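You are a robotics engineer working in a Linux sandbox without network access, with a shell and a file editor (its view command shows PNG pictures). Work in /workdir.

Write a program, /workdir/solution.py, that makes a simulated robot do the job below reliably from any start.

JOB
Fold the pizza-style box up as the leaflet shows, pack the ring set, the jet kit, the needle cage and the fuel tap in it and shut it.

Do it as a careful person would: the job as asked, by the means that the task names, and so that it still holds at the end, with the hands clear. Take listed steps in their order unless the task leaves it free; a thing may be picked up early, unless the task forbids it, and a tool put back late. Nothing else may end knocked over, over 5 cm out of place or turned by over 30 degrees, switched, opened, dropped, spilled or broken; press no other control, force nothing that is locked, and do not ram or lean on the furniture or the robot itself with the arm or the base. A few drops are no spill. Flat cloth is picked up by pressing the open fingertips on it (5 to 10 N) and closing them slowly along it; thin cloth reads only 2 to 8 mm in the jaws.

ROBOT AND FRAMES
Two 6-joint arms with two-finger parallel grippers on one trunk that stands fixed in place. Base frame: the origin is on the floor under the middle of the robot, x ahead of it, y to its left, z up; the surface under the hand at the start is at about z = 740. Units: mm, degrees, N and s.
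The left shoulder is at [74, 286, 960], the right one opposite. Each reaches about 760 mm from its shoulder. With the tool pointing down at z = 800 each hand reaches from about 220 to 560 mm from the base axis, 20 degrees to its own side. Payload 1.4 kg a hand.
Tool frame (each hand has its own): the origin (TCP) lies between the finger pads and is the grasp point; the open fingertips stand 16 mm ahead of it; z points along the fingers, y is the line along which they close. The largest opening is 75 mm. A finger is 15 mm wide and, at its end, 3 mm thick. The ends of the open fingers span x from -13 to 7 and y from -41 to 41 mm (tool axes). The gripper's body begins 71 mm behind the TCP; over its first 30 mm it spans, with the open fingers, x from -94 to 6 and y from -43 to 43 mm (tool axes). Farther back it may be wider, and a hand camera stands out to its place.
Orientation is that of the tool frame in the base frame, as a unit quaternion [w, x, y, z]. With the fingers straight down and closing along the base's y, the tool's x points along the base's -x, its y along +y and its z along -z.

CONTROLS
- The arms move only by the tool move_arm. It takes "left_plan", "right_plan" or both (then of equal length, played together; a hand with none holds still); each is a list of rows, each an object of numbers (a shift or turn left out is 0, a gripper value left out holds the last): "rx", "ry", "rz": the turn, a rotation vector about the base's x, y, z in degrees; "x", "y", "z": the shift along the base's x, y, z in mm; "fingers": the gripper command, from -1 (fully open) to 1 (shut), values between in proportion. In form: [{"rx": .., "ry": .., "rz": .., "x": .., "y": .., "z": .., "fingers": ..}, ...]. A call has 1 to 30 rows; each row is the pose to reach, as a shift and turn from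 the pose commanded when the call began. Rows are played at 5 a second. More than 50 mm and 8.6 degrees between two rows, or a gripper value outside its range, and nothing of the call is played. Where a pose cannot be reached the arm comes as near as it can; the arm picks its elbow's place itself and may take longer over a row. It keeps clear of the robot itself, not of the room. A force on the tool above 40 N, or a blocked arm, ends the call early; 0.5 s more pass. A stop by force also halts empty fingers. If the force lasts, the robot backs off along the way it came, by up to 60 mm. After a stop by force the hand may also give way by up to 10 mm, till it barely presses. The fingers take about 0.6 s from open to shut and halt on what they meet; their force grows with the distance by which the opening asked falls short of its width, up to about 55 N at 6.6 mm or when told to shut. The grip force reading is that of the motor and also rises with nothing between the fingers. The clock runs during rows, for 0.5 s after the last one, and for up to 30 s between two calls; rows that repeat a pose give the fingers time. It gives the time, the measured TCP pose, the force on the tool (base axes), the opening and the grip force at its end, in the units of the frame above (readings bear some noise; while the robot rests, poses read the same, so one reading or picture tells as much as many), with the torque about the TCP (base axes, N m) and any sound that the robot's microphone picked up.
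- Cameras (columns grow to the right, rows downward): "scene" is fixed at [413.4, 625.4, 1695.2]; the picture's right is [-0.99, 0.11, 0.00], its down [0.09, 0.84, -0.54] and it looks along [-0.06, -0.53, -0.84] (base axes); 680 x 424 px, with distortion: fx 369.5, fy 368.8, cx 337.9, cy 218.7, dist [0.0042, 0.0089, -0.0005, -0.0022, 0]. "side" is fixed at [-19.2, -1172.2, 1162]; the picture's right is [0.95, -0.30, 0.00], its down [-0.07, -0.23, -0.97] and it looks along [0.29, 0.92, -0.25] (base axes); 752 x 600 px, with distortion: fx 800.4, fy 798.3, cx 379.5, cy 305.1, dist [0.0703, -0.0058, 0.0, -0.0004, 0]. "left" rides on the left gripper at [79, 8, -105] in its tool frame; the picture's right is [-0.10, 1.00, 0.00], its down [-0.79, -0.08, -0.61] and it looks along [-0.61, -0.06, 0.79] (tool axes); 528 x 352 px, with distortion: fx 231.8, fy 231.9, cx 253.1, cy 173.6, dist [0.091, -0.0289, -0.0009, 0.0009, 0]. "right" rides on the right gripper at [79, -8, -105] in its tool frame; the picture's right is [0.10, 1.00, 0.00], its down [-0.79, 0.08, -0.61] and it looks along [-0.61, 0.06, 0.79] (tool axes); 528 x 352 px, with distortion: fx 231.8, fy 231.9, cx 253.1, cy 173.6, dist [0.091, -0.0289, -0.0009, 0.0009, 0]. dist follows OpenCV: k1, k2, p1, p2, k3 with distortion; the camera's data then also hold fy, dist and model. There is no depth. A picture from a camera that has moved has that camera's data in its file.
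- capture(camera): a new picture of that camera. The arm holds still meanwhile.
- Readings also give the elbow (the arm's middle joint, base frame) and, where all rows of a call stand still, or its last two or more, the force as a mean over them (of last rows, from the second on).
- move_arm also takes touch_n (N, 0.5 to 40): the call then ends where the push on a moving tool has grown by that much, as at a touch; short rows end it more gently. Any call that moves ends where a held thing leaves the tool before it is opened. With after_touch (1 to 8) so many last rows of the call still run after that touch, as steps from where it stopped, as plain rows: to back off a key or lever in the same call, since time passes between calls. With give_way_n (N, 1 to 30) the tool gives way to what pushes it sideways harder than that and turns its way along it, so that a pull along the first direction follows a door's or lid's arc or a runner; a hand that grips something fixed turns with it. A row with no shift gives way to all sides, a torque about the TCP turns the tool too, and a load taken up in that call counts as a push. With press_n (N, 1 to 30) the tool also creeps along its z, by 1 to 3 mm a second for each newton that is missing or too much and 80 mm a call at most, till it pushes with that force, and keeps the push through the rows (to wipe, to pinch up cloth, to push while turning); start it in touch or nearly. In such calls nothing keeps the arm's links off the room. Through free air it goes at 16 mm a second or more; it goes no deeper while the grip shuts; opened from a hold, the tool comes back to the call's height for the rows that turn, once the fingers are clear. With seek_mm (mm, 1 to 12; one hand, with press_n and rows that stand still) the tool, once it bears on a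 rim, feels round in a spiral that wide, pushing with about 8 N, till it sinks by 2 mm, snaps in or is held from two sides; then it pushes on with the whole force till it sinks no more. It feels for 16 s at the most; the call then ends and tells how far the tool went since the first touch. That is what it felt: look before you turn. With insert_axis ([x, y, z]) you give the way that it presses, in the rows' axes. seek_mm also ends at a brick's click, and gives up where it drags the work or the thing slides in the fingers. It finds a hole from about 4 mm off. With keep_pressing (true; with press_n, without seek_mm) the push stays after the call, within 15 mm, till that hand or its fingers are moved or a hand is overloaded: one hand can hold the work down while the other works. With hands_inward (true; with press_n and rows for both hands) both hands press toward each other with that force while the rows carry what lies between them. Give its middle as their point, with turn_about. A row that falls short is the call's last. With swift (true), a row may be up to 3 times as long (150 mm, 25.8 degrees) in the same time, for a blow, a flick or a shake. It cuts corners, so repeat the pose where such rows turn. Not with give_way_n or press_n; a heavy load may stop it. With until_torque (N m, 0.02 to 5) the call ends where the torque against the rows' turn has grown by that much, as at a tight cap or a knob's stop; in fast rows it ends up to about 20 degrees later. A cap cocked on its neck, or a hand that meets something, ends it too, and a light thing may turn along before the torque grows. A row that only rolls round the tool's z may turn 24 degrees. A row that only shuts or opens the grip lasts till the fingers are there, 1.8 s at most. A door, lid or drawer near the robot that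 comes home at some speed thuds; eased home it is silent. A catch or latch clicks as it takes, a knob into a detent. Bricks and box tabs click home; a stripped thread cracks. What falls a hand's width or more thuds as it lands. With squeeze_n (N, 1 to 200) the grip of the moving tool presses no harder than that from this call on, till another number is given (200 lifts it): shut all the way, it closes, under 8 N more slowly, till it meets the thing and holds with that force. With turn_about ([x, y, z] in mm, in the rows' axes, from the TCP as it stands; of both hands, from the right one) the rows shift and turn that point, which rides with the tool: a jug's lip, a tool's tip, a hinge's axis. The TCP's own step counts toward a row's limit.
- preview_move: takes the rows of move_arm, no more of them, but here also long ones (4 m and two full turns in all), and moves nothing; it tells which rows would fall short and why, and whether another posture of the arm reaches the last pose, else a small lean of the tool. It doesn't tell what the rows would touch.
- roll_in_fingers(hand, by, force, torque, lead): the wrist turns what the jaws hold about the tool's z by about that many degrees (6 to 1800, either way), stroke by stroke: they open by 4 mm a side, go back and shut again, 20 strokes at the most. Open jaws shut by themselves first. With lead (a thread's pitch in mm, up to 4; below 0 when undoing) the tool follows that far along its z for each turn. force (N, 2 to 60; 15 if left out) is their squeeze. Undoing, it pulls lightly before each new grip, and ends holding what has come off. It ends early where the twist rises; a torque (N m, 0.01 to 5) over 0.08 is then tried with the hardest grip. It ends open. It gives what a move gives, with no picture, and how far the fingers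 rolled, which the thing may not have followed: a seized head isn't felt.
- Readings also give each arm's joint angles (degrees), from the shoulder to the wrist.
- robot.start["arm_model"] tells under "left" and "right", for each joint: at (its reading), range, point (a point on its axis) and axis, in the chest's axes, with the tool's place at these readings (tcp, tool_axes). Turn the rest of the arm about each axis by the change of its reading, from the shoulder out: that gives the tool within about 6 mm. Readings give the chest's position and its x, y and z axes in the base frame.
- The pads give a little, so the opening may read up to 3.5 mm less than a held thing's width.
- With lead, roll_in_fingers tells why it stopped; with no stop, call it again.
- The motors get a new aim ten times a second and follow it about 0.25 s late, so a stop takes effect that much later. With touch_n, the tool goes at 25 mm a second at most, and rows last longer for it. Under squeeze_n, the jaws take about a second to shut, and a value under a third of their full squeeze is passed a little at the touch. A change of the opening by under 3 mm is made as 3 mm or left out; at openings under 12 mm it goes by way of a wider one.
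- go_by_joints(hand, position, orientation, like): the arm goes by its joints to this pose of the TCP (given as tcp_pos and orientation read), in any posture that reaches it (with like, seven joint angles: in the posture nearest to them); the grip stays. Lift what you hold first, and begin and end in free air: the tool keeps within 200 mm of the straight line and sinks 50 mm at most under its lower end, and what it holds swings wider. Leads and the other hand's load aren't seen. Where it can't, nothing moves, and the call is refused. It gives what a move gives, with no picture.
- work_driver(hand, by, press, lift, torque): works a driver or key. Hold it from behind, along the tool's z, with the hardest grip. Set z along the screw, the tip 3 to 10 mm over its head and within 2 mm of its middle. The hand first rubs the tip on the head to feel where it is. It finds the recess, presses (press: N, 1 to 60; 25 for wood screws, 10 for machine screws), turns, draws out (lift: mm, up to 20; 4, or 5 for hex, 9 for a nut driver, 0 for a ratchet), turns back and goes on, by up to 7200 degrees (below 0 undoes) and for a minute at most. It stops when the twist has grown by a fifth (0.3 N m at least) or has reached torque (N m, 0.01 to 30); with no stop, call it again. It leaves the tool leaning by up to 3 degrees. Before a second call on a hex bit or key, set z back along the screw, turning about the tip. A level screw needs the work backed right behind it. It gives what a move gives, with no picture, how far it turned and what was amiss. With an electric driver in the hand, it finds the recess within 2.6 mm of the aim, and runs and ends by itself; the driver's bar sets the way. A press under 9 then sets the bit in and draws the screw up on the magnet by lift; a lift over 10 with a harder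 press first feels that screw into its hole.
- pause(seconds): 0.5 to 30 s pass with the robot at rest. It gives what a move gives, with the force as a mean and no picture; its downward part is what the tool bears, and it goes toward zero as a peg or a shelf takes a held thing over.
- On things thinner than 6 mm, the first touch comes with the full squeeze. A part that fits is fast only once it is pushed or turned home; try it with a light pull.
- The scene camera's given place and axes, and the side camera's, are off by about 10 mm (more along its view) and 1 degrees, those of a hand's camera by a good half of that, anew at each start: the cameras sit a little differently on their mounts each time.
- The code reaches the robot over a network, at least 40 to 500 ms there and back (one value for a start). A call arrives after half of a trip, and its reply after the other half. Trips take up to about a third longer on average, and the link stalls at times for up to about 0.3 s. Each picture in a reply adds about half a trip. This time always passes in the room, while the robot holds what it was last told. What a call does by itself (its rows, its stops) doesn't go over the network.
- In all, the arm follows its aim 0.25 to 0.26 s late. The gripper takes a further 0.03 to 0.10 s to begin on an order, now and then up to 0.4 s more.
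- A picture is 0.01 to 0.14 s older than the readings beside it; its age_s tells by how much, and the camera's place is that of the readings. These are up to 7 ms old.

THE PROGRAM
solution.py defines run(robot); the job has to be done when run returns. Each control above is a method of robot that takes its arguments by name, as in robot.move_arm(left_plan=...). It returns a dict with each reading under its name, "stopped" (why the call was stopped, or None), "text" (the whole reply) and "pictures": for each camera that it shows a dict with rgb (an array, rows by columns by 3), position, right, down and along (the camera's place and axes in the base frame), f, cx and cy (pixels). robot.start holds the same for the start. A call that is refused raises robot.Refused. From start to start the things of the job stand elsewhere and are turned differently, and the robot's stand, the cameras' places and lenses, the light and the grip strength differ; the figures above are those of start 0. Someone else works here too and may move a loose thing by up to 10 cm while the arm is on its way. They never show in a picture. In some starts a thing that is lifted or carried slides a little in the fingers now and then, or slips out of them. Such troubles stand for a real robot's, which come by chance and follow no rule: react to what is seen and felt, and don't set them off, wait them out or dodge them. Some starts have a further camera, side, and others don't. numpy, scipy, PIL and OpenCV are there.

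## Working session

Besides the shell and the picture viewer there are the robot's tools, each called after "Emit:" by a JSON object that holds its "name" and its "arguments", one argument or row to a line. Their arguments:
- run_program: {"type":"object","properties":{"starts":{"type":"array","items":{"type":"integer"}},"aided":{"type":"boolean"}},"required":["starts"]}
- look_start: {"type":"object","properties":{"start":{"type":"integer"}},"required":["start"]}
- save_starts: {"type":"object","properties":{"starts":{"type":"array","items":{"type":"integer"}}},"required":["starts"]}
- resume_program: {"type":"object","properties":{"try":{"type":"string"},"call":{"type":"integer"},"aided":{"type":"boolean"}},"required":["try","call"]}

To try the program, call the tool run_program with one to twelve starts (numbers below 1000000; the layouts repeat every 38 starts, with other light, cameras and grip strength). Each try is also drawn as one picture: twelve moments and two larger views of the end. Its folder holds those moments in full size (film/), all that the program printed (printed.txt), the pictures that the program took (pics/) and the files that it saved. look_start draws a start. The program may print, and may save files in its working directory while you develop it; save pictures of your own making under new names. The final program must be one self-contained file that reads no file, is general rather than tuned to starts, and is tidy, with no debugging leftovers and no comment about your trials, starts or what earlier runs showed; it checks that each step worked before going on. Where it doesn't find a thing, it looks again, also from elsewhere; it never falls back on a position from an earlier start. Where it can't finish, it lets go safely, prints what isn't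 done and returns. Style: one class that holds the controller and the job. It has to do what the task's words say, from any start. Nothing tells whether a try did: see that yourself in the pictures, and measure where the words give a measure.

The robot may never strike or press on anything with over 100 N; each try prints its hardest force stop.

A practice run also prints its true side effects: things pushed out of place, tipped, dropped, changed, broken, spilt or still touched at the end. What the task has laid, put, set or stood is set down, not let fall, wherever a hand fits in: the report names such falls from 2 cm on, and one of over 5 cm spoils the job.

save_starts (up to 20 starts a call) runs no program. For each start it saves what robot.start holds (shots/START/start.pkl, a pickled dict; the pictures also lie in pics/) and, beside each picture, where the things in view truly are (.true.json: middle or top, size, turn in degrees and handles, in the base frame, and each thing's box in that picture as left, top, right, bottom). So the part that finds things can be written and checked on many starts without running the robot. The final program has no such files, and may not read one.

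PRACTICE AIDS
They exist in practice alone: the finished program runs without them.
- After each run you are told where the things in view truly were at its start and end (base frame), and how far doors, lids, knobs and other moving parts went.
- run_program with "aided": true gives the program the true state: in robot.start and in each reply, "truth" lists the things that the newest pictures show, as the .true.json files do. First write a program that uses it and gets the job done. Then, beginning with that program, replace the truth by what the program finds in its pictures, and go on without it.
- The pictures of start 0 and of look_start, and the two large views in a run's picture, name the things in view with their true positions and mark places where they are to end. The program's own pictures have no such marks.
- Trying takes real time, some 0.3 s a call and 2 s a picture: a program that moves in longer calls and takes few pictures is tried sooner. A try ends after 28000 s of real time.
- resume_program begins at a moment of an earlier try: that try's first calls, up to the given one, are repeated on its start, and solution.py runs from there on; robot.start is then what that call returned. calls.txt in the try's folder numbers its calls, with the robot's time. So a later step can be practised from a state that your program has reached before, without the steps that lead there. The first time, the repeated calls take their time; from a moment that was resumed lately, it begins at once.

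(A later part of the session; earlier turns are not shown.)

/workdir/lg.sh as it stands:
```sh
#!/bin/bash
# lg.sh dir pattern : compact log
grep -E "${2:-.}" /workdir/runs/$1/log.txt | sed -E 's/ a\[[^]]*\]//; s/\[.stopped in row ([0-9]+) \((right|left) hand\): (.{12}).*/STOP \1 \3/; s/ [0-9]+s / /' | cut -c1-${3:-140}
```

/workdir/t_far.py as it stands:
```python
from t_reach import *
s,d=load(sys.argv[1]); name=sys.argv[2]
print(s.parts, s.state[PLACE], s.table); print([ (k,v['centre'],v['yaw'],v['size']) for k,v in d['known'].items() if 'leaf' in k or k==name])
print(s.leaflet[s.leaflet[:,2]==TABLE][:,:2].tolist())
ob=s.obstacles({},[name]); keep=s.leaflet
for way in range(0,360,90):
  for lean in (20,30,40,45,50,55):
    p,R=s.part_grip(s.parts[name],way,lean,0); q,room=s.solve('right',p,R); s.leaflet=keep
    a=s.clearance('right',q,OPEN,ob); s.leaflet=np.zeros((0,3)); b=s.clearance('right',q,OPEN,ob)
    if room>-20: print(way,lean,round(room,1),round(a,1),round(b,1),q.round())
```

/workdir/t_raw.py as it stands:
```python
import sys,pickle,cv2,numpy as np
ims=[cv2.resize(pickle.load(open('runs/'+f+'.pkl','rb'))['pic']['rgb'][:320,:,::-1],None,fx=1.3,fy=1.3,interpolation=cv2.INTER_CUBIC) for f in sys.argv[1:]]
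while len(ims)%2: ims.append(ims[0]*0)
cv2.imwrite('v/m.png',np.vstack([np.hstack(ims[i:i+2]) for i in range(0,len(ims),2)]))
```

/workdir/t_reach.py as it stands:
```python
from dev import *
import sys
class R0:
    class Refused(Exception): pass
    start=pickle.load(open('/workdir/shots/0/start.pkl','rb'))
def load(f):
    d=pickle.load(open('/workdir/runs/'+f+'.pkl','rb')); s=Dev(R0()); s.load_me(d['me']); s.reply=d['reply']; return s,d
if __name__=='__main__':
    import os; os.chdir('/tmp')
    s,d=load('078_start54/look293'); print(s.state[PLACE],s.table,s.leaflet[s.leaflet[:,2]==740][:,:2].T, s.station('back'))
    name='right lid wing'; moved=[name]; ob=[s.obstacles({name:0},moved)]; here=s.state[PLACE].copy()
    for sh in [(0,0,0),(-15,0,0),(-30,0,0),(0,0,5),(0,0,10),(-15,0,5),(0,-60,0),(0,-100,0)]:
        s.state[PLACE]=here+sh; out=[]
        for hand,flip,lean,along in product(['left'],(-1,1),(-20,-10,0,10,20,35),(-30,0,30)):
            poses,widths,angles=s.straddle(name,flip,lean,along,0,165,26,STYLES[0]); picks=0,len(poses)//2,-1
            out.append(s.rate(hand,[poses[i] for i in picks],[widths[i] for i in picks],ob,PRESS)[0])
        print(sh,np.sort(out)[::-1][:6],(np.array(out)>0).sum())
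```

View /workdir/runs/079_start85/film.png

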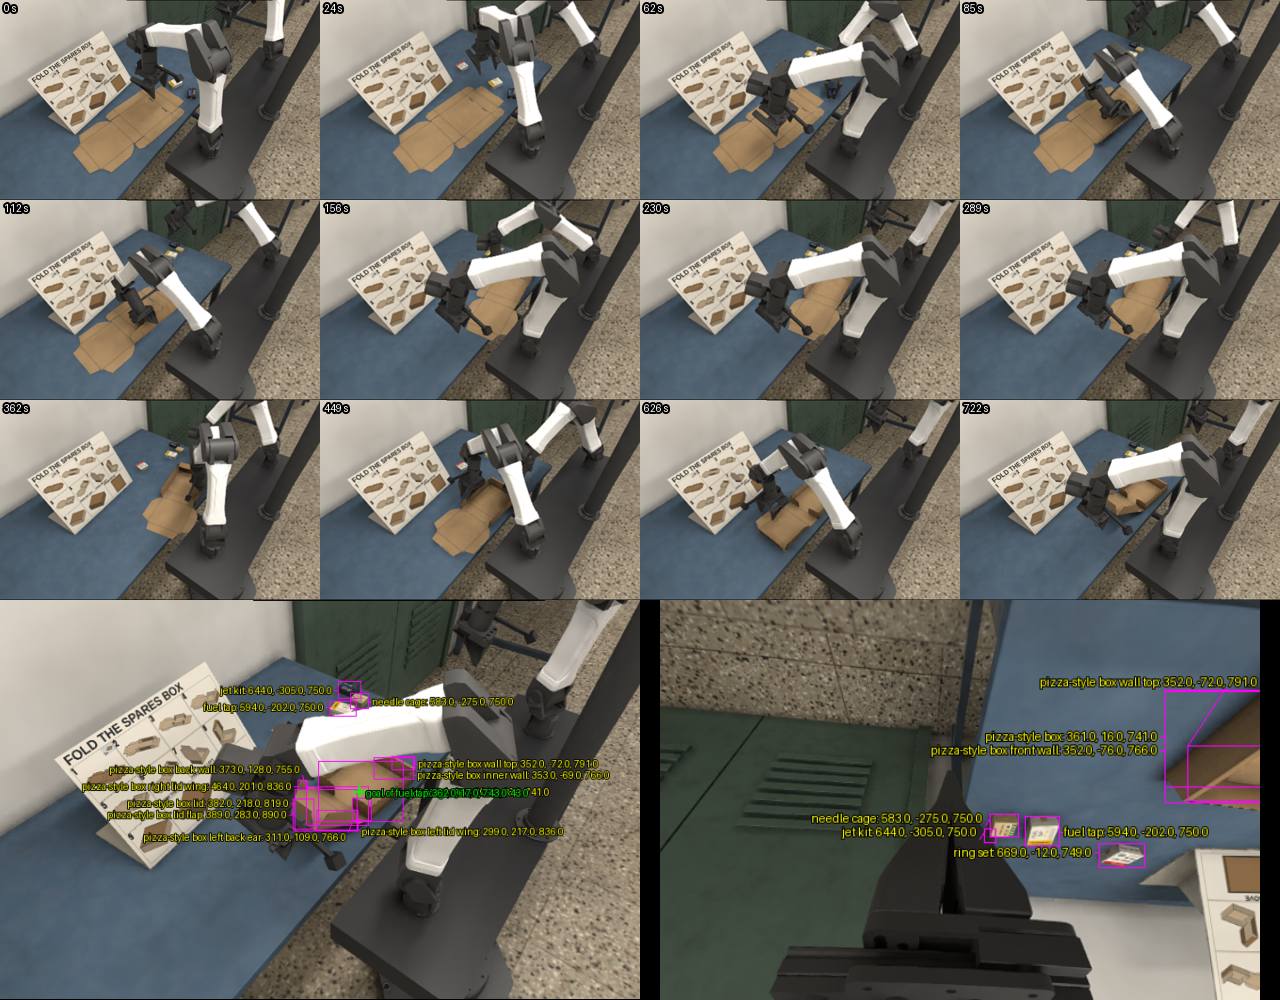

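```bash
cd /workdir; python3 t_far.py 079_start85/look320 "ring set"
```

```text
{'ring set': array([683.2, -24.1,  77. ]), 'jet kit': array([ 670. , -310. ,   -0.9]), 'needle cage': array([ 595. , -280. ,    2.1]), 'fuel tap': array([ 610. , -205. ,    9.8])} [372.3   9.3  -6.5] [ 250. -370.]
[('ring set', [669.0, -12.0, 749.0], -102.0, [54.0, 54.0, 18.0]), ('leaflet', [710.0, 329.0, 873.0], -85.0, [420.0, 193.0, 265.0])]
[[475.0, -360.0], [765.0, 60.0], [685.0, 80.0], [640.0, 100.0], [640.0, 120.0], [645.0, 140.0], [645.0, 160.0], [645.0, 180.0], [645.0, 200.0], [645.0, 220.0], [640.0, 240.0], [640.0, 260.0], [640.0, 280.0], [640.0, 300.0], [640.0, 320.0], [635.0, 340.0], [635.0, 360.0], [635.0, 380.0], [630.0, 400.0], [630.0, 420.0], [625.0, 440.0], [625.0, 460.0], [625.0, 480.0], [620.0, 500.0], [630.0, 520.0], [645.0, 540.0], [665.0, 560.0], [690.0, 580.0], [870.0, 600.0]]
270 55 -12.2 -12.7 -12.7 [ 32.  93.  13.  30. 124.  28.]
```

```bash
cd /workdir; sed -n 1,140p src/a_model.py | grep -v '^$' | tail -n +28; ./lg.sh 077_start47 "ring" 150 | head
```

```text
def turn(v):
    """The matrix of a rotation vector."""
    return Rotation.from_rotvec(v, degrees=True).as_matrix()
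def turn_of(R):
    return Rotation.from_matrix(R).as_rotvec(degrees=True)
# ---------------------------------------------------------------- the robot
TABLE = 740.0
UP = vec(0, 0, 1)
DOWN = np.diag([-1.0, 1.0, -1.0])
HANDS = ("left", "right")
SIDE = {"left": 1, "right": -1}
OTHER = {"left": "right", "right": "left"}
UPPER_ARM, FOREARM, FOREARM_BEND, WRIST, TOOL = 264.0, 252.3, 13.77, 73.7, vec(44.4, 0, 166.6)
LIMITS = np.array([[-148, 173], [-88, 118], [2, 175], [-88, 88], [2, 178], [-118, 118]], float)
FRICTION = vec(0.38, 0.45, 0.85, 0.9, 0.77, 0.76)   # how far each joint trails its command, unloaded
SAG = vec(0, -0.12, -0.18, -0.12, 0, 0)
SLACK = vec(0.165, 0.08, 0, 0, 0, 0)                # how far each link trails its joint's reading
STIFFNESS = vec(62, 62, 62, 10, 10, 6)              # N m / rad
BODY = np.array([[(-75, -420, 780), (160, 420, 853)], [(-20, 240, 853), (140, 360, 1000)], [(-20, -360, 853), (140, -240, 1000)]], float)
OPEN, TIP = 75.0, 16.3
# A finger in slices: tool z, least tool x, thickness. Its face at tool x = 6 is flat.
FINGER = np.array([(16.3, -4.6, 3), (10, -11, 4), (-4, -22, 6), (-20, -34, 11.5), (-40, -58, 20), (-62, -94, 24)])
HOUSING = np.array([[(-94, -45, -101), (6, 45, -71)], [(62, -30, -135), (102, 30, -95)], [(-76, -32, -175), (-12, 32, -101)],
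                    [(6, -15, -135), (62, 15, -105)]], float)
BALLS = np.array([(0, 0, 0, 12), (-15, 30, -45, 30), (-15, -30, -45, 30), (-62, 0, -80, 48), (-20, 0, -85, 45),
                  (85, 0, -112, 30), (35, 0, -125, 20), (-44, 0, -130, 38), (-44, 0, -167, 42)], float)
def forward(hand, q):
    """The tool's place and axes, and each joint's place and axis."""
    s = SIDE[hand]
    foot, R = vec(60, 300 * s, 960), rz(-s * q[0])
    shoulder, level = foot + 20 * R[:, 0], R[:, 1]
    elbow = shoulder + UPPER_ARM * (R @ ry(q[1]))[:, 2]
    wrist = elbow + FOREARM * (R @ ry(q[1] + q[2] - FOREARM_BEND))[:, 2]
    R = R @ ry(q[1] + q[2] + q[3])
    knuckle, across = wrist + WRIST * R[:, 2], -s * R[:, 0]
    R = R @ rx(s * (90 - q[4])) @ rz(-s * q[5])
    return (knuckle + R @ TOOL, R, np.array([foot, shoulder, elbow, wrist, knuckle, knuckle]),
            np.array([-s * UP, level, level, level, across, -s * R[:, 2]]))
def inverse(hand, p, R):
    """The joint angles for a tool pose, and the room that they leave to the joints' ends."""
    s = SIDE[hand]
    d = p - R @ TOOL - vec(60, 300 * s, 960)
    yaw = atan(d[1], d[0])
    M = rz(-yaw) @ R
    swing, pitch = -atan(M[1, 2], np.hypot(M[0, 2], M[2, 2])), atan(M[0, 2], M[2, 2]) % 360
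    M = (ry(pitch) @ rx(swing)).T @ M
    a, b = np.hypot(d[0], d[1]) - 20 - WRIST * sin(pitch), d[2] - WRIST * cos(pitch)
    bend = np.degrees(np.arccos(np.clip((a * a + b * b - UPPER_ARM ** 2 - FOREARM ** 2) / (2 * UPPER_ARM * FOREARM), -1, 1)))
    q2, q3 = atan(a, b) - atan(FOREARM * sin(bend), UPPER_ARM + FOREARM * cos(bend)), bend + FOREARM_BEND
    q = vec(-s * yaw, q2, q3, pitch - q2 - q3, 90 - s * swing, -s * atan(M[1, 0], M[0, 0]))
    stretch = (bend - 20) / 2 - max(0, np.hypot(a, b) - UPPER_ARM - FOREARM)
    return q, min((q - LIMITS[:, 0]).min(), (LIMITS[:, 1] - q).min(), stretch)
def stance_joints(hand, stance):
    *place, roll = stance[HANDS.index(hand)]
    return inverse(hand, vec(*place), rz(roll) @ DOWN)[0]
def hand_points(width):
    """Points on the hand's surface in the tool frame; the first eight are the fingertips' corners."""
    pts = [(x, s * (width / 2 + t), z) for z, least, thick in FINGER for s in (-1, 1)
           for x, t in ((6, 0), (6, thick), (least, 0), (least, min(thick, 8)))]
    return np.array(pts + [corner for block in HOUSING for corner in product(*block.T)])
def fingertip(R, way, width=0.0, finger=0, deep=False):
    """The corner of the fingertips (of finger -1 or 1; if deep, of their last 20 mm) that lies farthest along a way."""
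    corners = hand_points(width)[{-1: slice(0, 4), 0: slice(0, 24 if deep else 8), 1: slice(4, 8)}[finger]]
    reach = corners @ R.T @ way
    weight = np.exp(2 * (reach - reach.max()))
    return weight @ corners / weight.sum()
def balls(hand, q):
    """Centres and radii of balls that cover the hand and the forearm."""
    p, R, joints, _ = forward(hand, q)
    return np.vstack([BALLS[:, :3] @ R.T + p, np.linspace(joints[3], joints[2], 6)]), np.r_[BALLS[:, 3], [40] * 6]
def gap_between(a, b):
    return (np.linalg.norm(a[0][:, None] - b[0], axis=2) - a[1][:, None] - b[1]).min()
```

```bash
cd /workdir; cat src/h_lid.py; n=$(grep -n "MARK pack_parts" runs/079_start74/log.txt | cut -d: -f1); ./lg.sh 079_start74 . 165 | tail -n +$n | head -75
```

```text
    def raise_lid(self):
        """Takes the lid by its flap and stands it up with the back wall."""
        hand, flap = "left", self.angles()["lid flap"]
        steps = [(a, 8 * min(1, a / 40), max(60, flap - a)) for a in np.linspace(0, 64, 13)]

        def poses(grip):
            return [self.edge_grip("lid flap", *grip, f, f - 90, 16, {"back wall": wall, "lid": lid}) for wall, lid, f in steps]

        def ways():
            obstacles = [self.obstacles(dict(zip(("back wall", "lid", "lid flap"), step)), ["lid flap", "lid"]) for step in steps[::6]]
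            scores = {grip: self.rate(hand, poses(grip)[::6], 20, obstacles)[0] for grip in product((-1, 1), range(-30, 31, 15), (0,))}
            return [(score - abs(grip[1]) / 10, grip) for grip, score in scores.items() if score > 0]

        grip = self.within_reach(ways, "reach the lid's flap")
        self.hold_down("right", vec(0, -45, CARD), rx(20) @ DOWN)
        if self.take_wall(hand, "lid flap", grip):
            self.follow(hand, poses(grip)[1:], rest=2)
            self.follow(hand, poses(grip)[-2:4:-1])
        p, R = self.pose(hand)
        self.follow(hand, [(p - R[:, 2] * z, R) for z in (0, 0, 15, 35, 55)], 30, free=True, squeeze_n=200)
        for name, angle, spread in (("back wall", 18, 8), ("lid", 2, 4), ("lid flap", 64, 6)):
            self.expect(name, angle, spread)
        self.look(hand, [{"back wall": a} for a in (0, 35)])

    def pointer(self, tip, tilt, roll):
        """The pose whose fingertips lie at a place, pointing down and by the tilt toward the lid's crease."""
        R = rx(tilt) @ rz(roll) @ DOWN
        return tip - R @ (0, 0, TIP), R

    def on_lid(self, wall, lid, reach, off):
        """The place so far along the lid from its crease and so far off its outer face."""
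        middle, _, out, up = crease("lid", {"back wall": wall})
        return middle + (out * cos(lid) + up * sin(lid)) * reach + (out * sin(lid) - up * cos(lid)) * (off + CARD / 2)

    def pusher(self, total, low=65, off=0):
        """The pose that pushes on the lid's back when the two creases add up to an angle; once the lid is up, so far from its crease."""
        wall = np.interp(total, (0, 40, 115), (0, 40, 90))
        reach = np.interp(total, (20, 45, 75), (148, 120, low))
        tip = self.on_lid(wall, total - wall, reach, off + np.interp(total, (20, 50), (12, 3)))
        return self.pointer(tip, -np.interp(total, (25, 45, 80, 130), (58, 65, 65, 30)), 0)

    def get_behind(self):
        """Puts the left hand's fingers under the lid's end."""
        p, R = self.pusher(12, off=9)
        self.travel("left", self.nearest("left", p + (0, 45, 5), R), 0)
        self.go("left", p, R, free=True)

    def stand_lid(self, low):
        """Pushes the back wall upright, so that it and the lid stay well up."""
        if self.holder != "right":
            self.hold_down("right", vec(0, -45, CARD), rx(20) @ DOWN)
        self.get_behind()
        self.follow("left", [self.pusher(a, low) for a in np.linspace(18, 116, 14)])
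        p, R = self.pusher(12, off=9)
        self.follow("left", [self.pusher(a, low) for a in np.linspace(110, 18, 11)] + [(p, R), (p + (0, 45, 5), R)], free=True)
        self.let_go()
        p, R = self.pose("right")
        self.follow("right", [(p + UP * 25, R), (p + (0, 10, 60), R), (p + (0, 30, 90), R)], rest=2, free=True)
        self.doubt(PLACE, (4, 4, 1.5))
        self.expect("back wall", 33, 7)
        self.expect("lid", 3, 5)
        self.look("right", [{"back wall": wall, "lid": lid} for wall, lid in ((15, 2), (15, 28), (30, 28))])

    def clamp(self, lid, width=OPEN):
        """The pose with one fingertip on the lid and, when wide open, the other behind the back wall."""
        front = self.on_lid(90, lid, 65, 2)
        R = rx(-np.degrees(np.arccos((96 - front[1]) / OPEN)) if width == OPEN else -38) @ DOWN
        return front - R @ (0, -width / 2, TIP), R

    def lower_lid(self, low):
        """Pushes the lid over while the right hand stops the box; True if it came down till the flap hangs before the box."""
        self.get_behind()
        self.holder = "left"
        if not self.approach("right", *self.pointer(vec(0, -115, 45), 50, 0), 0):
            return False
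        self.go("right", *self.pointer(vec(0, -97, 36), 50, 0), free=True)
        self.follow("left", [self.pusher(a, low) for a in np.linspace(18, 122, 14)])
        lids, widths = (38, 44, 50, 56, 62, 68, 72), (15, 30, 45, 60, OPEN, OPEN, OPEN)
        self.follow("left", [self.clamp(*step) for step in zip(lids, widths)], widths)
        self.follow("right", [self.pointer(vec(0, y, z), tilt, 0) for y, z, tilt in ((-105, 42, 45), (-115, 55, 37), (-115, 62, 30), (-110, 62, 25))], free=True)
        return self.pose("left")[0][2] < self.clamp(72)[0][2] + 13

    def tuck_flap(self):
        """Steers the flap in behind the front wall with the right hand while the left one presses the lid down."""
        self.steer("right", [self.pointer(vec(0, y, 62), 25, 0) for y in (-100, -90, -82, -76, -74)], [0] * 5,
                   [vec(0, f, 0, 0, 0, TIP) for f in (0, 1.2, 2.4, 4, 4)], (3,))
        self.follow("left", [self.clamp(a) for a in (75, 78, 81)], load=[vec(0, 0, -f, 0, -37, TIP) for f in (3, 6, 9)])
        self.go("right", *self.pointer(vec(0, -120, 85), 25, 0), load=np.zeros(6))
        self.follow("left", [self.clamp(a) for a in (84, 87, 90)], load=vec(0, 0, -9, 0, -37, TIP))
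        self.go("right", *self.pointer(vec(0, -70, 80), 20, 0))
        poses, loads = self.landing(self.pointer(vec(0, -70, 53), 20, 0), vec(0, 0, TIP), 14, 22)
        self.follow("right", poses, load=loads, rest=3)
        self.unclamp()
        self.follow("right", [self.pointer(vec(0, -70 - z, 53 + z), 20, 0) for z in (0, 0, 10, 30, 60)], load=np.zeros(6))

    def unclamp(self):
        """Takes the left hand off the lid, up and back."""
        (p, R), self.holder = self.pose("left", self.aim["left"]), None
        self.follow("left", [(p + vec(0, 0.4 + z / 200, 1) * z, R) for z in (0, 5, 15, 30, 60, 95, 130)], load=np.zeros(6), rest=3)

    def shut(self):
        for low in (65, 50, 40):
            self.slide("lid", 2.5)
            if self.lower_lid(low):
                self.tuck_flap()
            elif self.holder:
                self.unclamp()
            self.travel("right", self.nearest("right", *self.pointer(vec(0, -110, 150), 20, 0)), 40)
            self.doubt(PLACE, (5, 8, 2))
            for name, angle in (("back wall", 87), ("lid", 90), ("lid flap", 88)):
                self.expect(name, angle, 10)
            sprung = [(87, 90, 20), (87, 78, 70), *((wall, lid, 70) for wall in (25, 40, 60) for lid in (5, 30, 50))]
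            self.look("right", [dict(zip(("back wall", "lid", "lid flap"), angles)) for angles in sprung])
            if min(self.angles()["back wall"], self.angles()["lid"]) > 82 and self.angles()["lid flap"] > 60:
                return
        raise Unfinished("shut the lid")
MARK pack_parts call 383 18:06:19 [387. 6. -9.] LS=89 RS=89 LFE=90 RFE=90 LBE=90 RBE=87 FW=89 WT=90 IW=90 BW=32 LID=2 LW=86 RW=94 FL=65
384 travel l:[-2 348 32] e[-2 0 -2] F[-2 0 3] w0/36 D11 |
385 get_behind l:[-3 302 26] e[-3 -1 -3] F[0 1 2] w0/37 D9 |
386 travel r:[-2 -128 54] e[-2 -1 -1] F[0 0 3] w0/38 D4 |
387 look r 0.63 d [-2. -2. -0.] boxerr [-8. 4. 1.] |
388 lower_lid r:[3 -107 49] e[3 2 2] F[-4 -2 4] w0/38 D7 |
389 lower_lid l:[-3 72 126] e[-3 2 4] F[0 2 -3] w0/36 D12 | BW=90 LID=27
390 lower_lid l:[-1 69 87] e[-1 -3 17] F[-4 5 8] w75/0 D22 | RBE=90 LID=57
391 lower_lid r:[1 -115 79] e[1 1 3] F[-6 -3 1] w0/38 D6 |
392 unclamp l:[-3 212 201] e[-3 4 1] F[-9 -2 -2] w75/0 D7 | LID=28 FL=66
393 travel r:[-2 -119 167] e[-2 -3 2] F[0 -2 -3] w40/0 D12 |
394 look r 0.77 d [-0. 0. 0.] boxerr [-9. 5. 2.] LID~25(28) |
395 travel l:[-1 350 32] e[-1 2 -2] F[-7 -5 3] w0/38 D8 | 388 2 -11 ring[368 51 752 -100 0] jet [435 30 753 78 0] need[419 -39 753 -101 0] fuel[351 -16 753 79 0] LID
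396 get_behind l:[0 300 28] e[0 -3 -1] F[-1 0 3] w0/37 D9 | BW=31
397 travel r:[-3 -128 52] e[-3 -1 -4] F[-1 2 2] w0/40 D3 |
398 look r 0.40 LOST d [0. 0. 0.] boxerr [-9. 8. 4.] |
399 let_go l:[-2 304 69] e[-2 2 0] F[6 3 -3] w0/38 D9 |
400 travel l:[-168 185 259] e[1 0 1] F[3 0 3] w0/37 D1 |
401 travel r:[-96 -288 262] e[-2 -2 -1] F[0 -2 -4] w0/40 D8 | BW=39
403 look l 0.48 d [-7. -1. 4.] boxerr [-6. 6. 3.] BW~49(39) |
403 look r 0.58 d [10. -2. 1.] boxerr [-12. 8. 2.] BW~48(39) RW~105(94) |
403 look l 0.50 d [-29. -15. 5.] boxerr [-1. 14. 2.] BW~46(39) |
403 look r 0.59 d [9. 8. -0.] boxerr [-8. 7. 2.] BW~45(39) RW~102(94) |
404 travel r:[-2 -118 168] e[-2 -2 2] F[-5 -5 -1] w40/0 D13 |
405 look r 0.68 d [-3. 2. -1.] boxerr [-3. 4. 2.] |
406 travel l:[-2 351 35] e[-2 3 1] F[-8 -6 3] w0/37 D11 |
407 get_behind l:[3 306 23] e[3 3 -6] F[-8 -4 3] w0/37 D10 |
408 travel r:[-2 -130 54] e[-2 -3 -1] F[1 2 2] w0/40 D5 |
409 look r 0.60 d [-2. 2. -0.] boxerr [-3. 1. 2.] BW~43(39) RW~99(94) |
410 lower_lid r:[0 -109 48] e[0 0 1] F[-2 -1 2] w0/40 D8 |
411 lower_lid l:[-1 84 104] e[-1 0 4] F[0 2 -3] w0/38 D12 | BW=90 LID=39
412 lower_lid l:[1 70 97] e[1 -2 27] F[-4 5 11] w74/0 D33 | 388 0 -11 LID=56
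413 lower_lid r:[-1 -118 78] e[-1 -1 1] F[-5 -3 0] w0/40 D5 | need[419 -42 753 -101 0]
414 unclamp l:[-1 210 198] e[-1 2 -1] F[-8 -2 -2] w75/0 D4 | fuel[351 -19 753 79 0] LID=30
415 travel r:[-1 -117 169] e[-1 -1 4] F[0 -1 -3] w40/0 D9 | BW=47
416 look r 0.75 d [-0. 1. 1.] boxerr [-1. 3. 2.] BW~52(47) LID~25(30) |
FAIL shut shut the lid
417 travel l:[-192 190 265] e[-5 2 3] F[4 1 2] w75/0 D2 |
418 travel r:[-91 -283 267] e[-1 1 3] F[3 3 2] w40/0 D8 |
420 look l 0.56 d [7. -7. -0.] boxerr [-6. 10. 1.] |
420 look r 0.65 d [1. 8. 1.] boxerr [-7. 3. 1.] |
420 look l 0.55 d [4. 6. -1.] boxerr [-11. 13. 2.] |
420 look r 0.68 d [-3. 10. 0.] boxerr [-8. 3. 1.] |
421 travel l:[-3 353 31] e[-3 5 -4] F[-10 -6 2] w0/38 D4 | RBE=87
422 get_behind l:[-3 300 24] e[-3 -3 -5] F[-7 -4 4] w0/38 D7 |
423 travel r:[-3 -128 54] e[-3 -1 -2] F[1 1 2] w0/40 D2 |
424 look r 0.56 d [-6. -1. -1.] boxerr [-3. 4. 2.] |
425 lower_lid r:[-1 -108 46] e[-1 1 0] F[-4 -2 3] w0/40 D8 |
426 lower_lid l:[-3 68 125] e[-3 -3 4] F[0 1 -3] w0/38 D12 | RBE=89 BW=86 LID=43
427 lower_lid l:[-1 62 97] e[-1 -10 28] F[-7 3 13] w74/0 D35 | ring[369 48 752 -100 0] jet [436 27 753 78 0] BW=90 LID=70
428 lower_lid r:[0 -116 78] e[0 1 1] F[-5 -4 0] w0/40 D4 |
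429 unclamp l:[-2 212 201] e[-2 4 2] F[-7 -1 -1] w75/0 D7 | LID=36
430 travel r:[0 -116 167] e[0 -1 2] F[-1 -2 -3] w40/0 D10 |
431 look r 0.76 d [-1. -0. 0.] LID~31(36) |
432 travel l:[-2 352 34] e[-2 4 -1] F[-7 -4 3] w0/34 D9 | BW=48
433 get_behind l:[4 305 22] e[4 2 -7] F[-10 -6 3] w0/35 D10 | RBE=87
434 travel r:[-1 -127 56] e[-1 0 0] F[-1 2 4] w0/40 D6 |
435 look r 0.68 d [-0. 0. 1.] BW~53(48) LID~31(36) |
436 lower_lid r:[-2 -108 48] e[-2 1 1] F[-4 -2 3] w0/40 D9 |
437 lower_lid l:[-3 77 113] e[-3 -2 4] F[0 1 -2] w0/34 D12 | RBE=89 BW=82 LID=50
438 lower_lid l:[1 59 97] e[1 -13 27] F[-7 2 9] w74/0 D35 | BW=90 LID=80
439 lower_lid r:[-1 -117 80] e[-1 0 3] F[-5 -4 1] w0/41 D7 |
440 unclamp l:[-3 209 200] e[-3 1 1] F[-8 -2 -1] w75/0 D7 | LID=44
441 travel r:[-3 -115 170] e[-3 1 5] F[0 -1 -2] w40/0 D8 | BW=50
442 look r 0.69 d [1. -0. -0.] boxerr [-3. 5. 2.] BW~56(50) LID~38(44) |
443 travel l:[0 353 32] e[0 6 -2] F[0 0 1] w0/36 D8 |
444 get_behind l:[-4 302 28] e[-4 -1 -1] F[7 6 -2] w0/36 D15 |
445 travel r:[-1 -130 52] e[-1 -3 -3] F[1 0 2] w0/40 D3 | RBE=87
446 look r 0.63 d [-1. 0. 0.] boxerr [-4. 4. 2.] BW~56(50) LID~38(44) |
447 lower_lid r:[0 -110 46] e[0 -1 0] F[-4 -3 2] w0/41 D8 | LBE=89
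448 lower_lid l:[-2 82 104] e[-2 -2 4] F[1 1 -2] w0/36 D12 | 389 -2 -12 need[419 -45 753 -102 0] RBE=89 BW=78 LID=58
449 lower_lid l:[2 58 97] e[2 -14 28] F[-7 3 11] w74/0 D36 | BW=90 LID=80
450 lower_lid r:[0 -117 78] e[0 0 1] F[-5 -5 1] w0/40 D5 |
451 unclamp l:[-1 209 200] e[-1 1 1] F[-10 -3 -2] w75/0 D7 | LID=46
452 travel r:[3 -115 166] e[3 1 1] F[1 -1 -2] w40/0 D10 |
```

```bash
cd /workdir; python3 t_raw.py 079_start74/look387 079_start74/look394 079_start74/look409 079_start74/look442; ./lg.sh 079_start74 "lower_lid l|tuck" 200 | head -3;  for s in 66 67 69 71 72 73 75 92; do echo $s $(grep "MARK pack_parts" runs/079_start$s/log.txt | grep -oE "(LBE|RBE|LW|RW|FL|BW|LID)=[0-9]+"); ./lg.sh 079_start$s "lower_lid l" 150 | head -2; done
```

```text
389 lower_lid l:[-3 72 126] e[-3 2 4] F[0 2 -3] w0/36 D12 | BW=90 LID=27
390 lower_lid l:[-1 69 87] e[-1 -3 17] F[-4 5 8] w75/0 D22 | RBE=90 LID=57
411 lower_lid l:[-1 84 104] e[-1 0 4] F[0 2 -3] w0/38 D12 | BW=90 LID=39
66 LBE=89 RBE=87 BW=32 LW=88 RW=90 FL=66
349 lower_lid l:[-1 73 122] e[-1 3 1] F[1 2 -4] w0/43 D13 | BW=90 LID=21
350 lower_lid l:[0 66 76] e[0 -5 7] F[-7 2 3] w75/1 D12 | 364 -1 -8 RBE=90 IW=89 LID=63
67 LBE=91 RBE=90 BW=32 LID=2 LW=87 RW=89 FL=65
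385 lower_lid l:[-2 74 121] e[-2 4 0] F[0 3 -3] w0/40 D15 | BW=90 LID=21
386 lower_lid l:[0 67 77] e[0 -4 8] F[-7 2 3] w74/0 D12 | need[397 -34 753 -97 0] LID=62
69 LBE=90 RBE=86 BW=32 LW=88 RW=92 FL=64
415 lower_lid l:[0 75 120] e[0 5 -1] F[0 2 -3] w0/38 D16 | 378 -4 -9 ring[355 43 752 171 0] jet [422 25 753 80 0] fuel[340 -27 753 80 0] BW=90 LID=19
416 lower_lid l:[1 67 74] e[1 -4 5] F[-6 2 3] w75/0 D10 | need[408 -46 753 81 0] RBE=90 LID=64
71 LBE=90 RBE=89 BW=32 LID=2 LW=87 RW=90 FL=64
385 lower_lid l:[-4 70 126] e[-4 0 5] F[-1 2 -2] w0/38 D11 | BW=90 LID=28
386 lower_lid l:[-2 67 86] e[-2 -4 17] F[-5 5 9] w74/0 D21 | LID=58
72 LBE=90 RBE=86 BW=32 LW=87 RW=90 FL=64
400 lower_lid l:[-1 74 123] e[-1 3 2] F[0 1 -4] w0/41 D12 | 389 16 -6 RBE=90 BW=90 LID=20
401 lower_lid l:[0 67 77] e[0 -5 7] F[-7 1 4] w75/1 D13 | LID=60
73 LBE=89 RBE=86 BW=32 LID=2 LW=86 RW=93 FL=66
427 lower_lid l:[0 75 121] e[0 4 0] F[0 2 -4] w0/41 D14 | RBE=90 BW=90 LID=19
428 lower_lid l:[1 67 78] e[1 -5 9] F[-8 2 4] w75/0 D14 | LID=62
75 LBE=90 RBE=90 BW=33 LW=88 RW=90 FL=66
379 lower_lid l:[0 74 126] e[0 4 4] F[0 2 -3] w0/41 D11 | 398 24 -5 BW=90 LID=22
380 lower_lid l:[-1 67 77] e[-1 -5 7] F[-6 1 3] w75/0 D13 | LID=63
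92 LBE=90 RBE=91 BW=32 LW=89 RW=90 FL=62
439 lower_lid l:[-1 73 123] e[-1 3 1] F[-1 2 -4] w0/40 D12 | BW=90 LID=20
440 lower_lid l:[0 66 77] e[0 -6 7] F[-7 2 3] w75/0 D12 | LID=61
```

View /workdir/v/m.png

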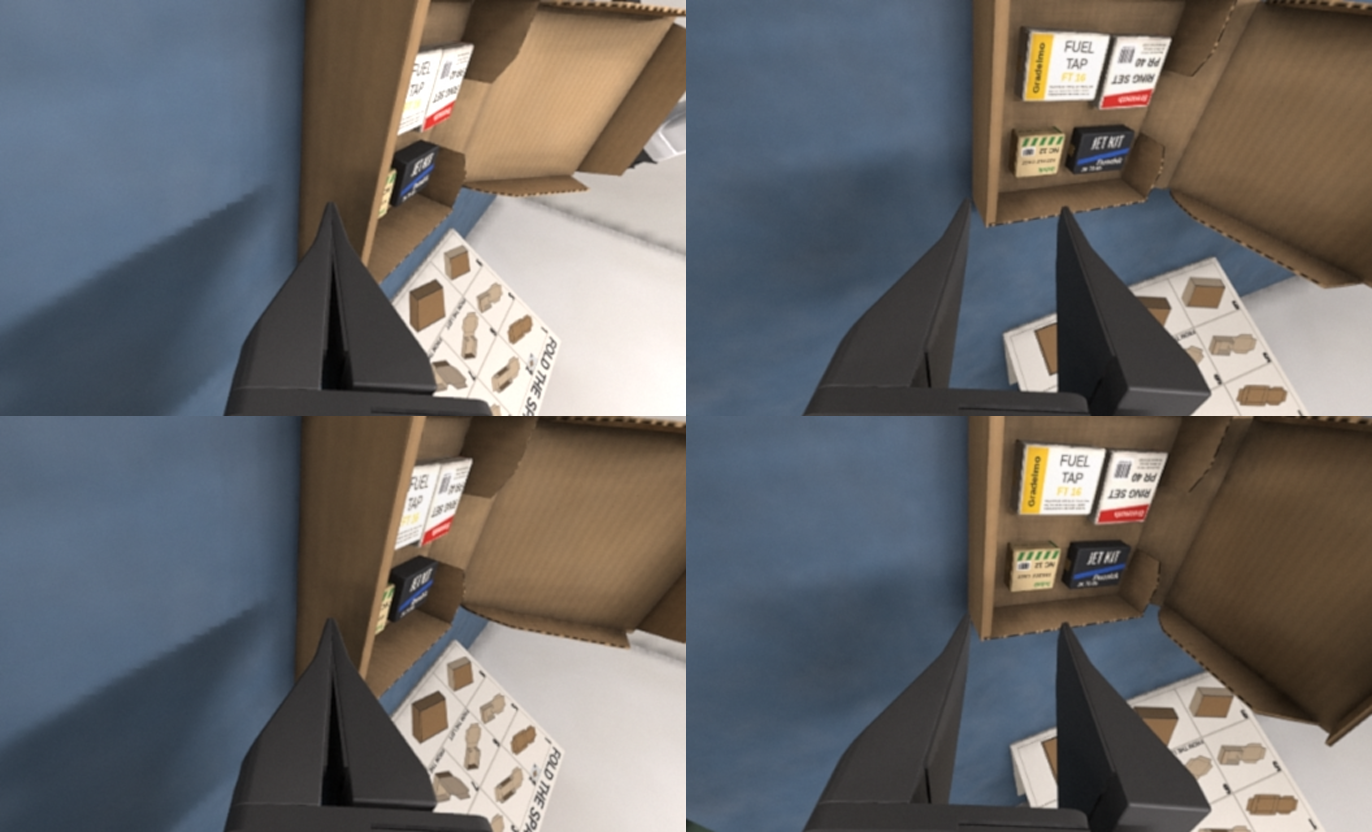

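```bash
cd /workdir; sed -n 1,103p src/e_fold.py; grep -n "def capture" -A10 src/d_look.py; cat x.py
```

```text
    # ------------------------------------------------------------ folding

    def choose(self, options, what):
        """The best of (score, option) pairs."""
        if not options:
            raise Unfinished(what)
        return max(options, key=lambda pair: pair[0])[1]

    def within_reach(self, ways, what):
        """The best of the (score, way) pairs that ways lists; if it lists none, the box is first slid to where it lists many."""
        options = ways()
        if not options and self.stage:
            self.let_go()
            here, places = self.state[PLACE], []
            for shift in product((-1, 0, 1), repeat=3):
                self.state[PLACE] = place = here + vec(24, 35, 9) * shift
                count = len(ways())
                if count:
                    places.append((4 * np.log(count) + self.standing(place) - np.abs(shift).sum(), place))
            self.state[PLACE] = here
            self.stations[self.stage] = self.choose(places, what)
            self.slide(self.stage, 0.8)
            options = ways()
        return self.choose(options, what)

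    def leanings(self, hand, p, leans=(0, 15, 30), rolls=range(-105, 106, 30), swings=(0,)):
        """Tool axes for a hand at p: leaning out along the arm, swung across it and rolled, each with a small cost."""
        origin, axes = self.box()
        arm = origin + axes @ p - vec(60, 300 * SIDE[hand], 0)
        for lean, swing, roll in product(leans, swings, rolls):
            yield (axes.T @ rz(atan(arm[1], arm[0])) @ ry(-lean) @ rx(swing) @ rz(roll) @ DOWN,
                   (abs(lean) + abs(swing)) / 30 + abs(roll) / 100)

    def holds(self, hand, obstacles, walls):
        """The ways in which a hand can hold the box still, by one of these walls or else by pressing on it.

        Each is a score, the balls where the hand is and where it is sent, and what to do."""
        found = []

        def add(score, q, load, action):
            if score > 0:
                found.append((score, *(np.concatenate(part) for part in zip(balls(hand, q), balls(hand, q + self.give(hand, q, load)))), action))

        for wall in walls:
            near = [self.obstacles({}, [n for n in NAMES if wall in lineage(n) or n in FRONT])]
            for grip in product((-1, 1), (-30, -15, 0, 15, 30), (-55, -25, 0, 25, 55)):
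                score, path = self.rate(hand, [self.edge_grip(wall, *grip, 92, 6 * (not self.locked))], 30, near + obstacles, 8)
                add(score / 2 - abs(grip[1]) / 15, path[0], vec(0, 0, -8, 0, 0, 0), partial(self.hold_wall, hand, wall, grip))
        for spot in () if walls else product((-45, 0, 45), (-55, -20, 20, 55, 115, 170), [CARD]):
            for R, cost in self.leanings(hand, spot, swings=(-15, 0, 15)):
                tip = fingertip(R, -UP)
                score, path = self.rate(hand, [(spot - R @ tip, R)], 0, obstacles, HOLD)
                add(score / 2 - cost - abs(spot[1]) / 40, path[0], np.r_[-UP * HOLD, tip], partial(self.hold_down, hand, vec(*spot), R))
        if self.holder == hand and bool(walls) == (self.width(hand) > 1.2):
            if walls or self.rate(hand, [self.pose(hand, self.aim[hand])], 0, obstacles)[0] > 2:
                add(7 - abs(self.pose(hand)[0][1]) / 40 * (not walls), self.aim[hand], self.load[hand], lambda: True)
        return found

    def teams(self, hand, strokes, obstacles, walls=()):
        """Pairs each of a hand's strokes (score, joint path, plan) with the best way for the other hand to hold the box meanwhile."""
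        holds, pairs = self.holds(OTHER[hand], obstacles, walls), []
        for score, path, plan in strokes if holds else ():
            scores, centres, radii = (np.array(part) for part in list(zip(*holds))[:3])
            own, size = (np.concatenate(part) for part in zip(*(balls(hand, q) for q in path)))
            gap = (cdist(centres.reshape(-1, 3), own) - size - radii.reshape(-1, 1)).reshape(len(holds), -1).min(1)
            total = score + scores + np.minimum(gap, 45) / 3 - 100 * (gap < 25)
            if total.max() > -50:
                pairs.append((total.max(), (holds[total.argmax()][3], plan)))
        return pairs

    def hold_down(self, hand, spot, R):
        """Presses the card on the table with shut fingers."""
        self.let_go()
        tip = fingertip(R, -UP)
        self.travel(hand, self.nearest(hand, spot - R @ tip + UP * 16, R), 0, rest=0)
        poses, loads = self.landing((spot - R @ tip, R), tip, HOLD, 16)
        self.follow(hand, poses, load=loads, rest=0)
        self.holder = hand
        return True

    def hold_wall(self, hand, name, grip):
        """Grips a wall, stands it upright and presses it on the table."""
        self.let_go()
        held = self.take_wall(hand, name, grip)
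        self.holder = hand
        if not held:
            self.let_go()
            return False
        pose = self.pose(hand) if self.locked else self.edge_grip(name, *grip, 93, 8)
        self.follow(hand, [pose] * 3, load=[vec(0, 0, -f, 0, 0, 10) for f in (0, 4, 8)])
        if not self.locked:
            self.expect(name, 90, 2)
            self.expect("left front ear", 88, 6)
        self.doubt(PLACE, (3, 3, 1))
        return True

    def landing(self, pose, at, force, height):
        """Poses and loads that set the tool down gently from a height and then press with a force."""
        heights, forces = np.arange(height - 6, 0, -5), [*np.arange(0, min(force, 4), 1.3), *np.arange(4, force, 4), force]
        return ([(pose[0] + UP * z, pose[1]) for z in heights] + [pose] * len(forces),
                [np.r_[-UP * f, at] for f in [0] * len(heights) + forces])

3:    def capture(self, camera):
4-        return self.robot.capture(camera=camera)["pictures"][camera]
5-
6-    def camera(self, hand):
7-        """A hand camera's true axes and place, and the axis and the pivot (none for a shift) of each of its errors."""
8-        p, R, places, axes = self.arm(hand)
9-        return R @ self.mount[hand][0], p + R @ self.mount[hand][1], [*zip(axes, places), *((a, None) for a in np.eye(3))]
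10-
11-    def panels(self):
12-        """The panels' axes and shifts in the base frame."""
13-        (origin, axes), (Rs, shifts) = self.box(), frames(self.angles())
# experiment harness: picks the restore point by the robot's clock
import sys; sys.path.insert(0,'/workdir')
from dev import *
import traceback,glob
def boot(robot,points,cls=Dev):
    s=cls(robot); t=robot.start['t']
    def when(f):
        d=pickle.load(open('/workdir/runs/'+f+'.pkl','rb')); return (d['reply'] if isinstance(d,dict) else d[3])['t']
    f=min(points,key=lambda f:abs(when(f)-t)); log('FROM',f,t,when(f))
    (s.relook if 'look' in f else s.restore)(f); return s,f
def guard(fn):
    try: fn(); log('END ok')
    except Unfinished as e: log('END FAIL',e)
    except Exception: log('END CRASH',traceback.format_exc())
```

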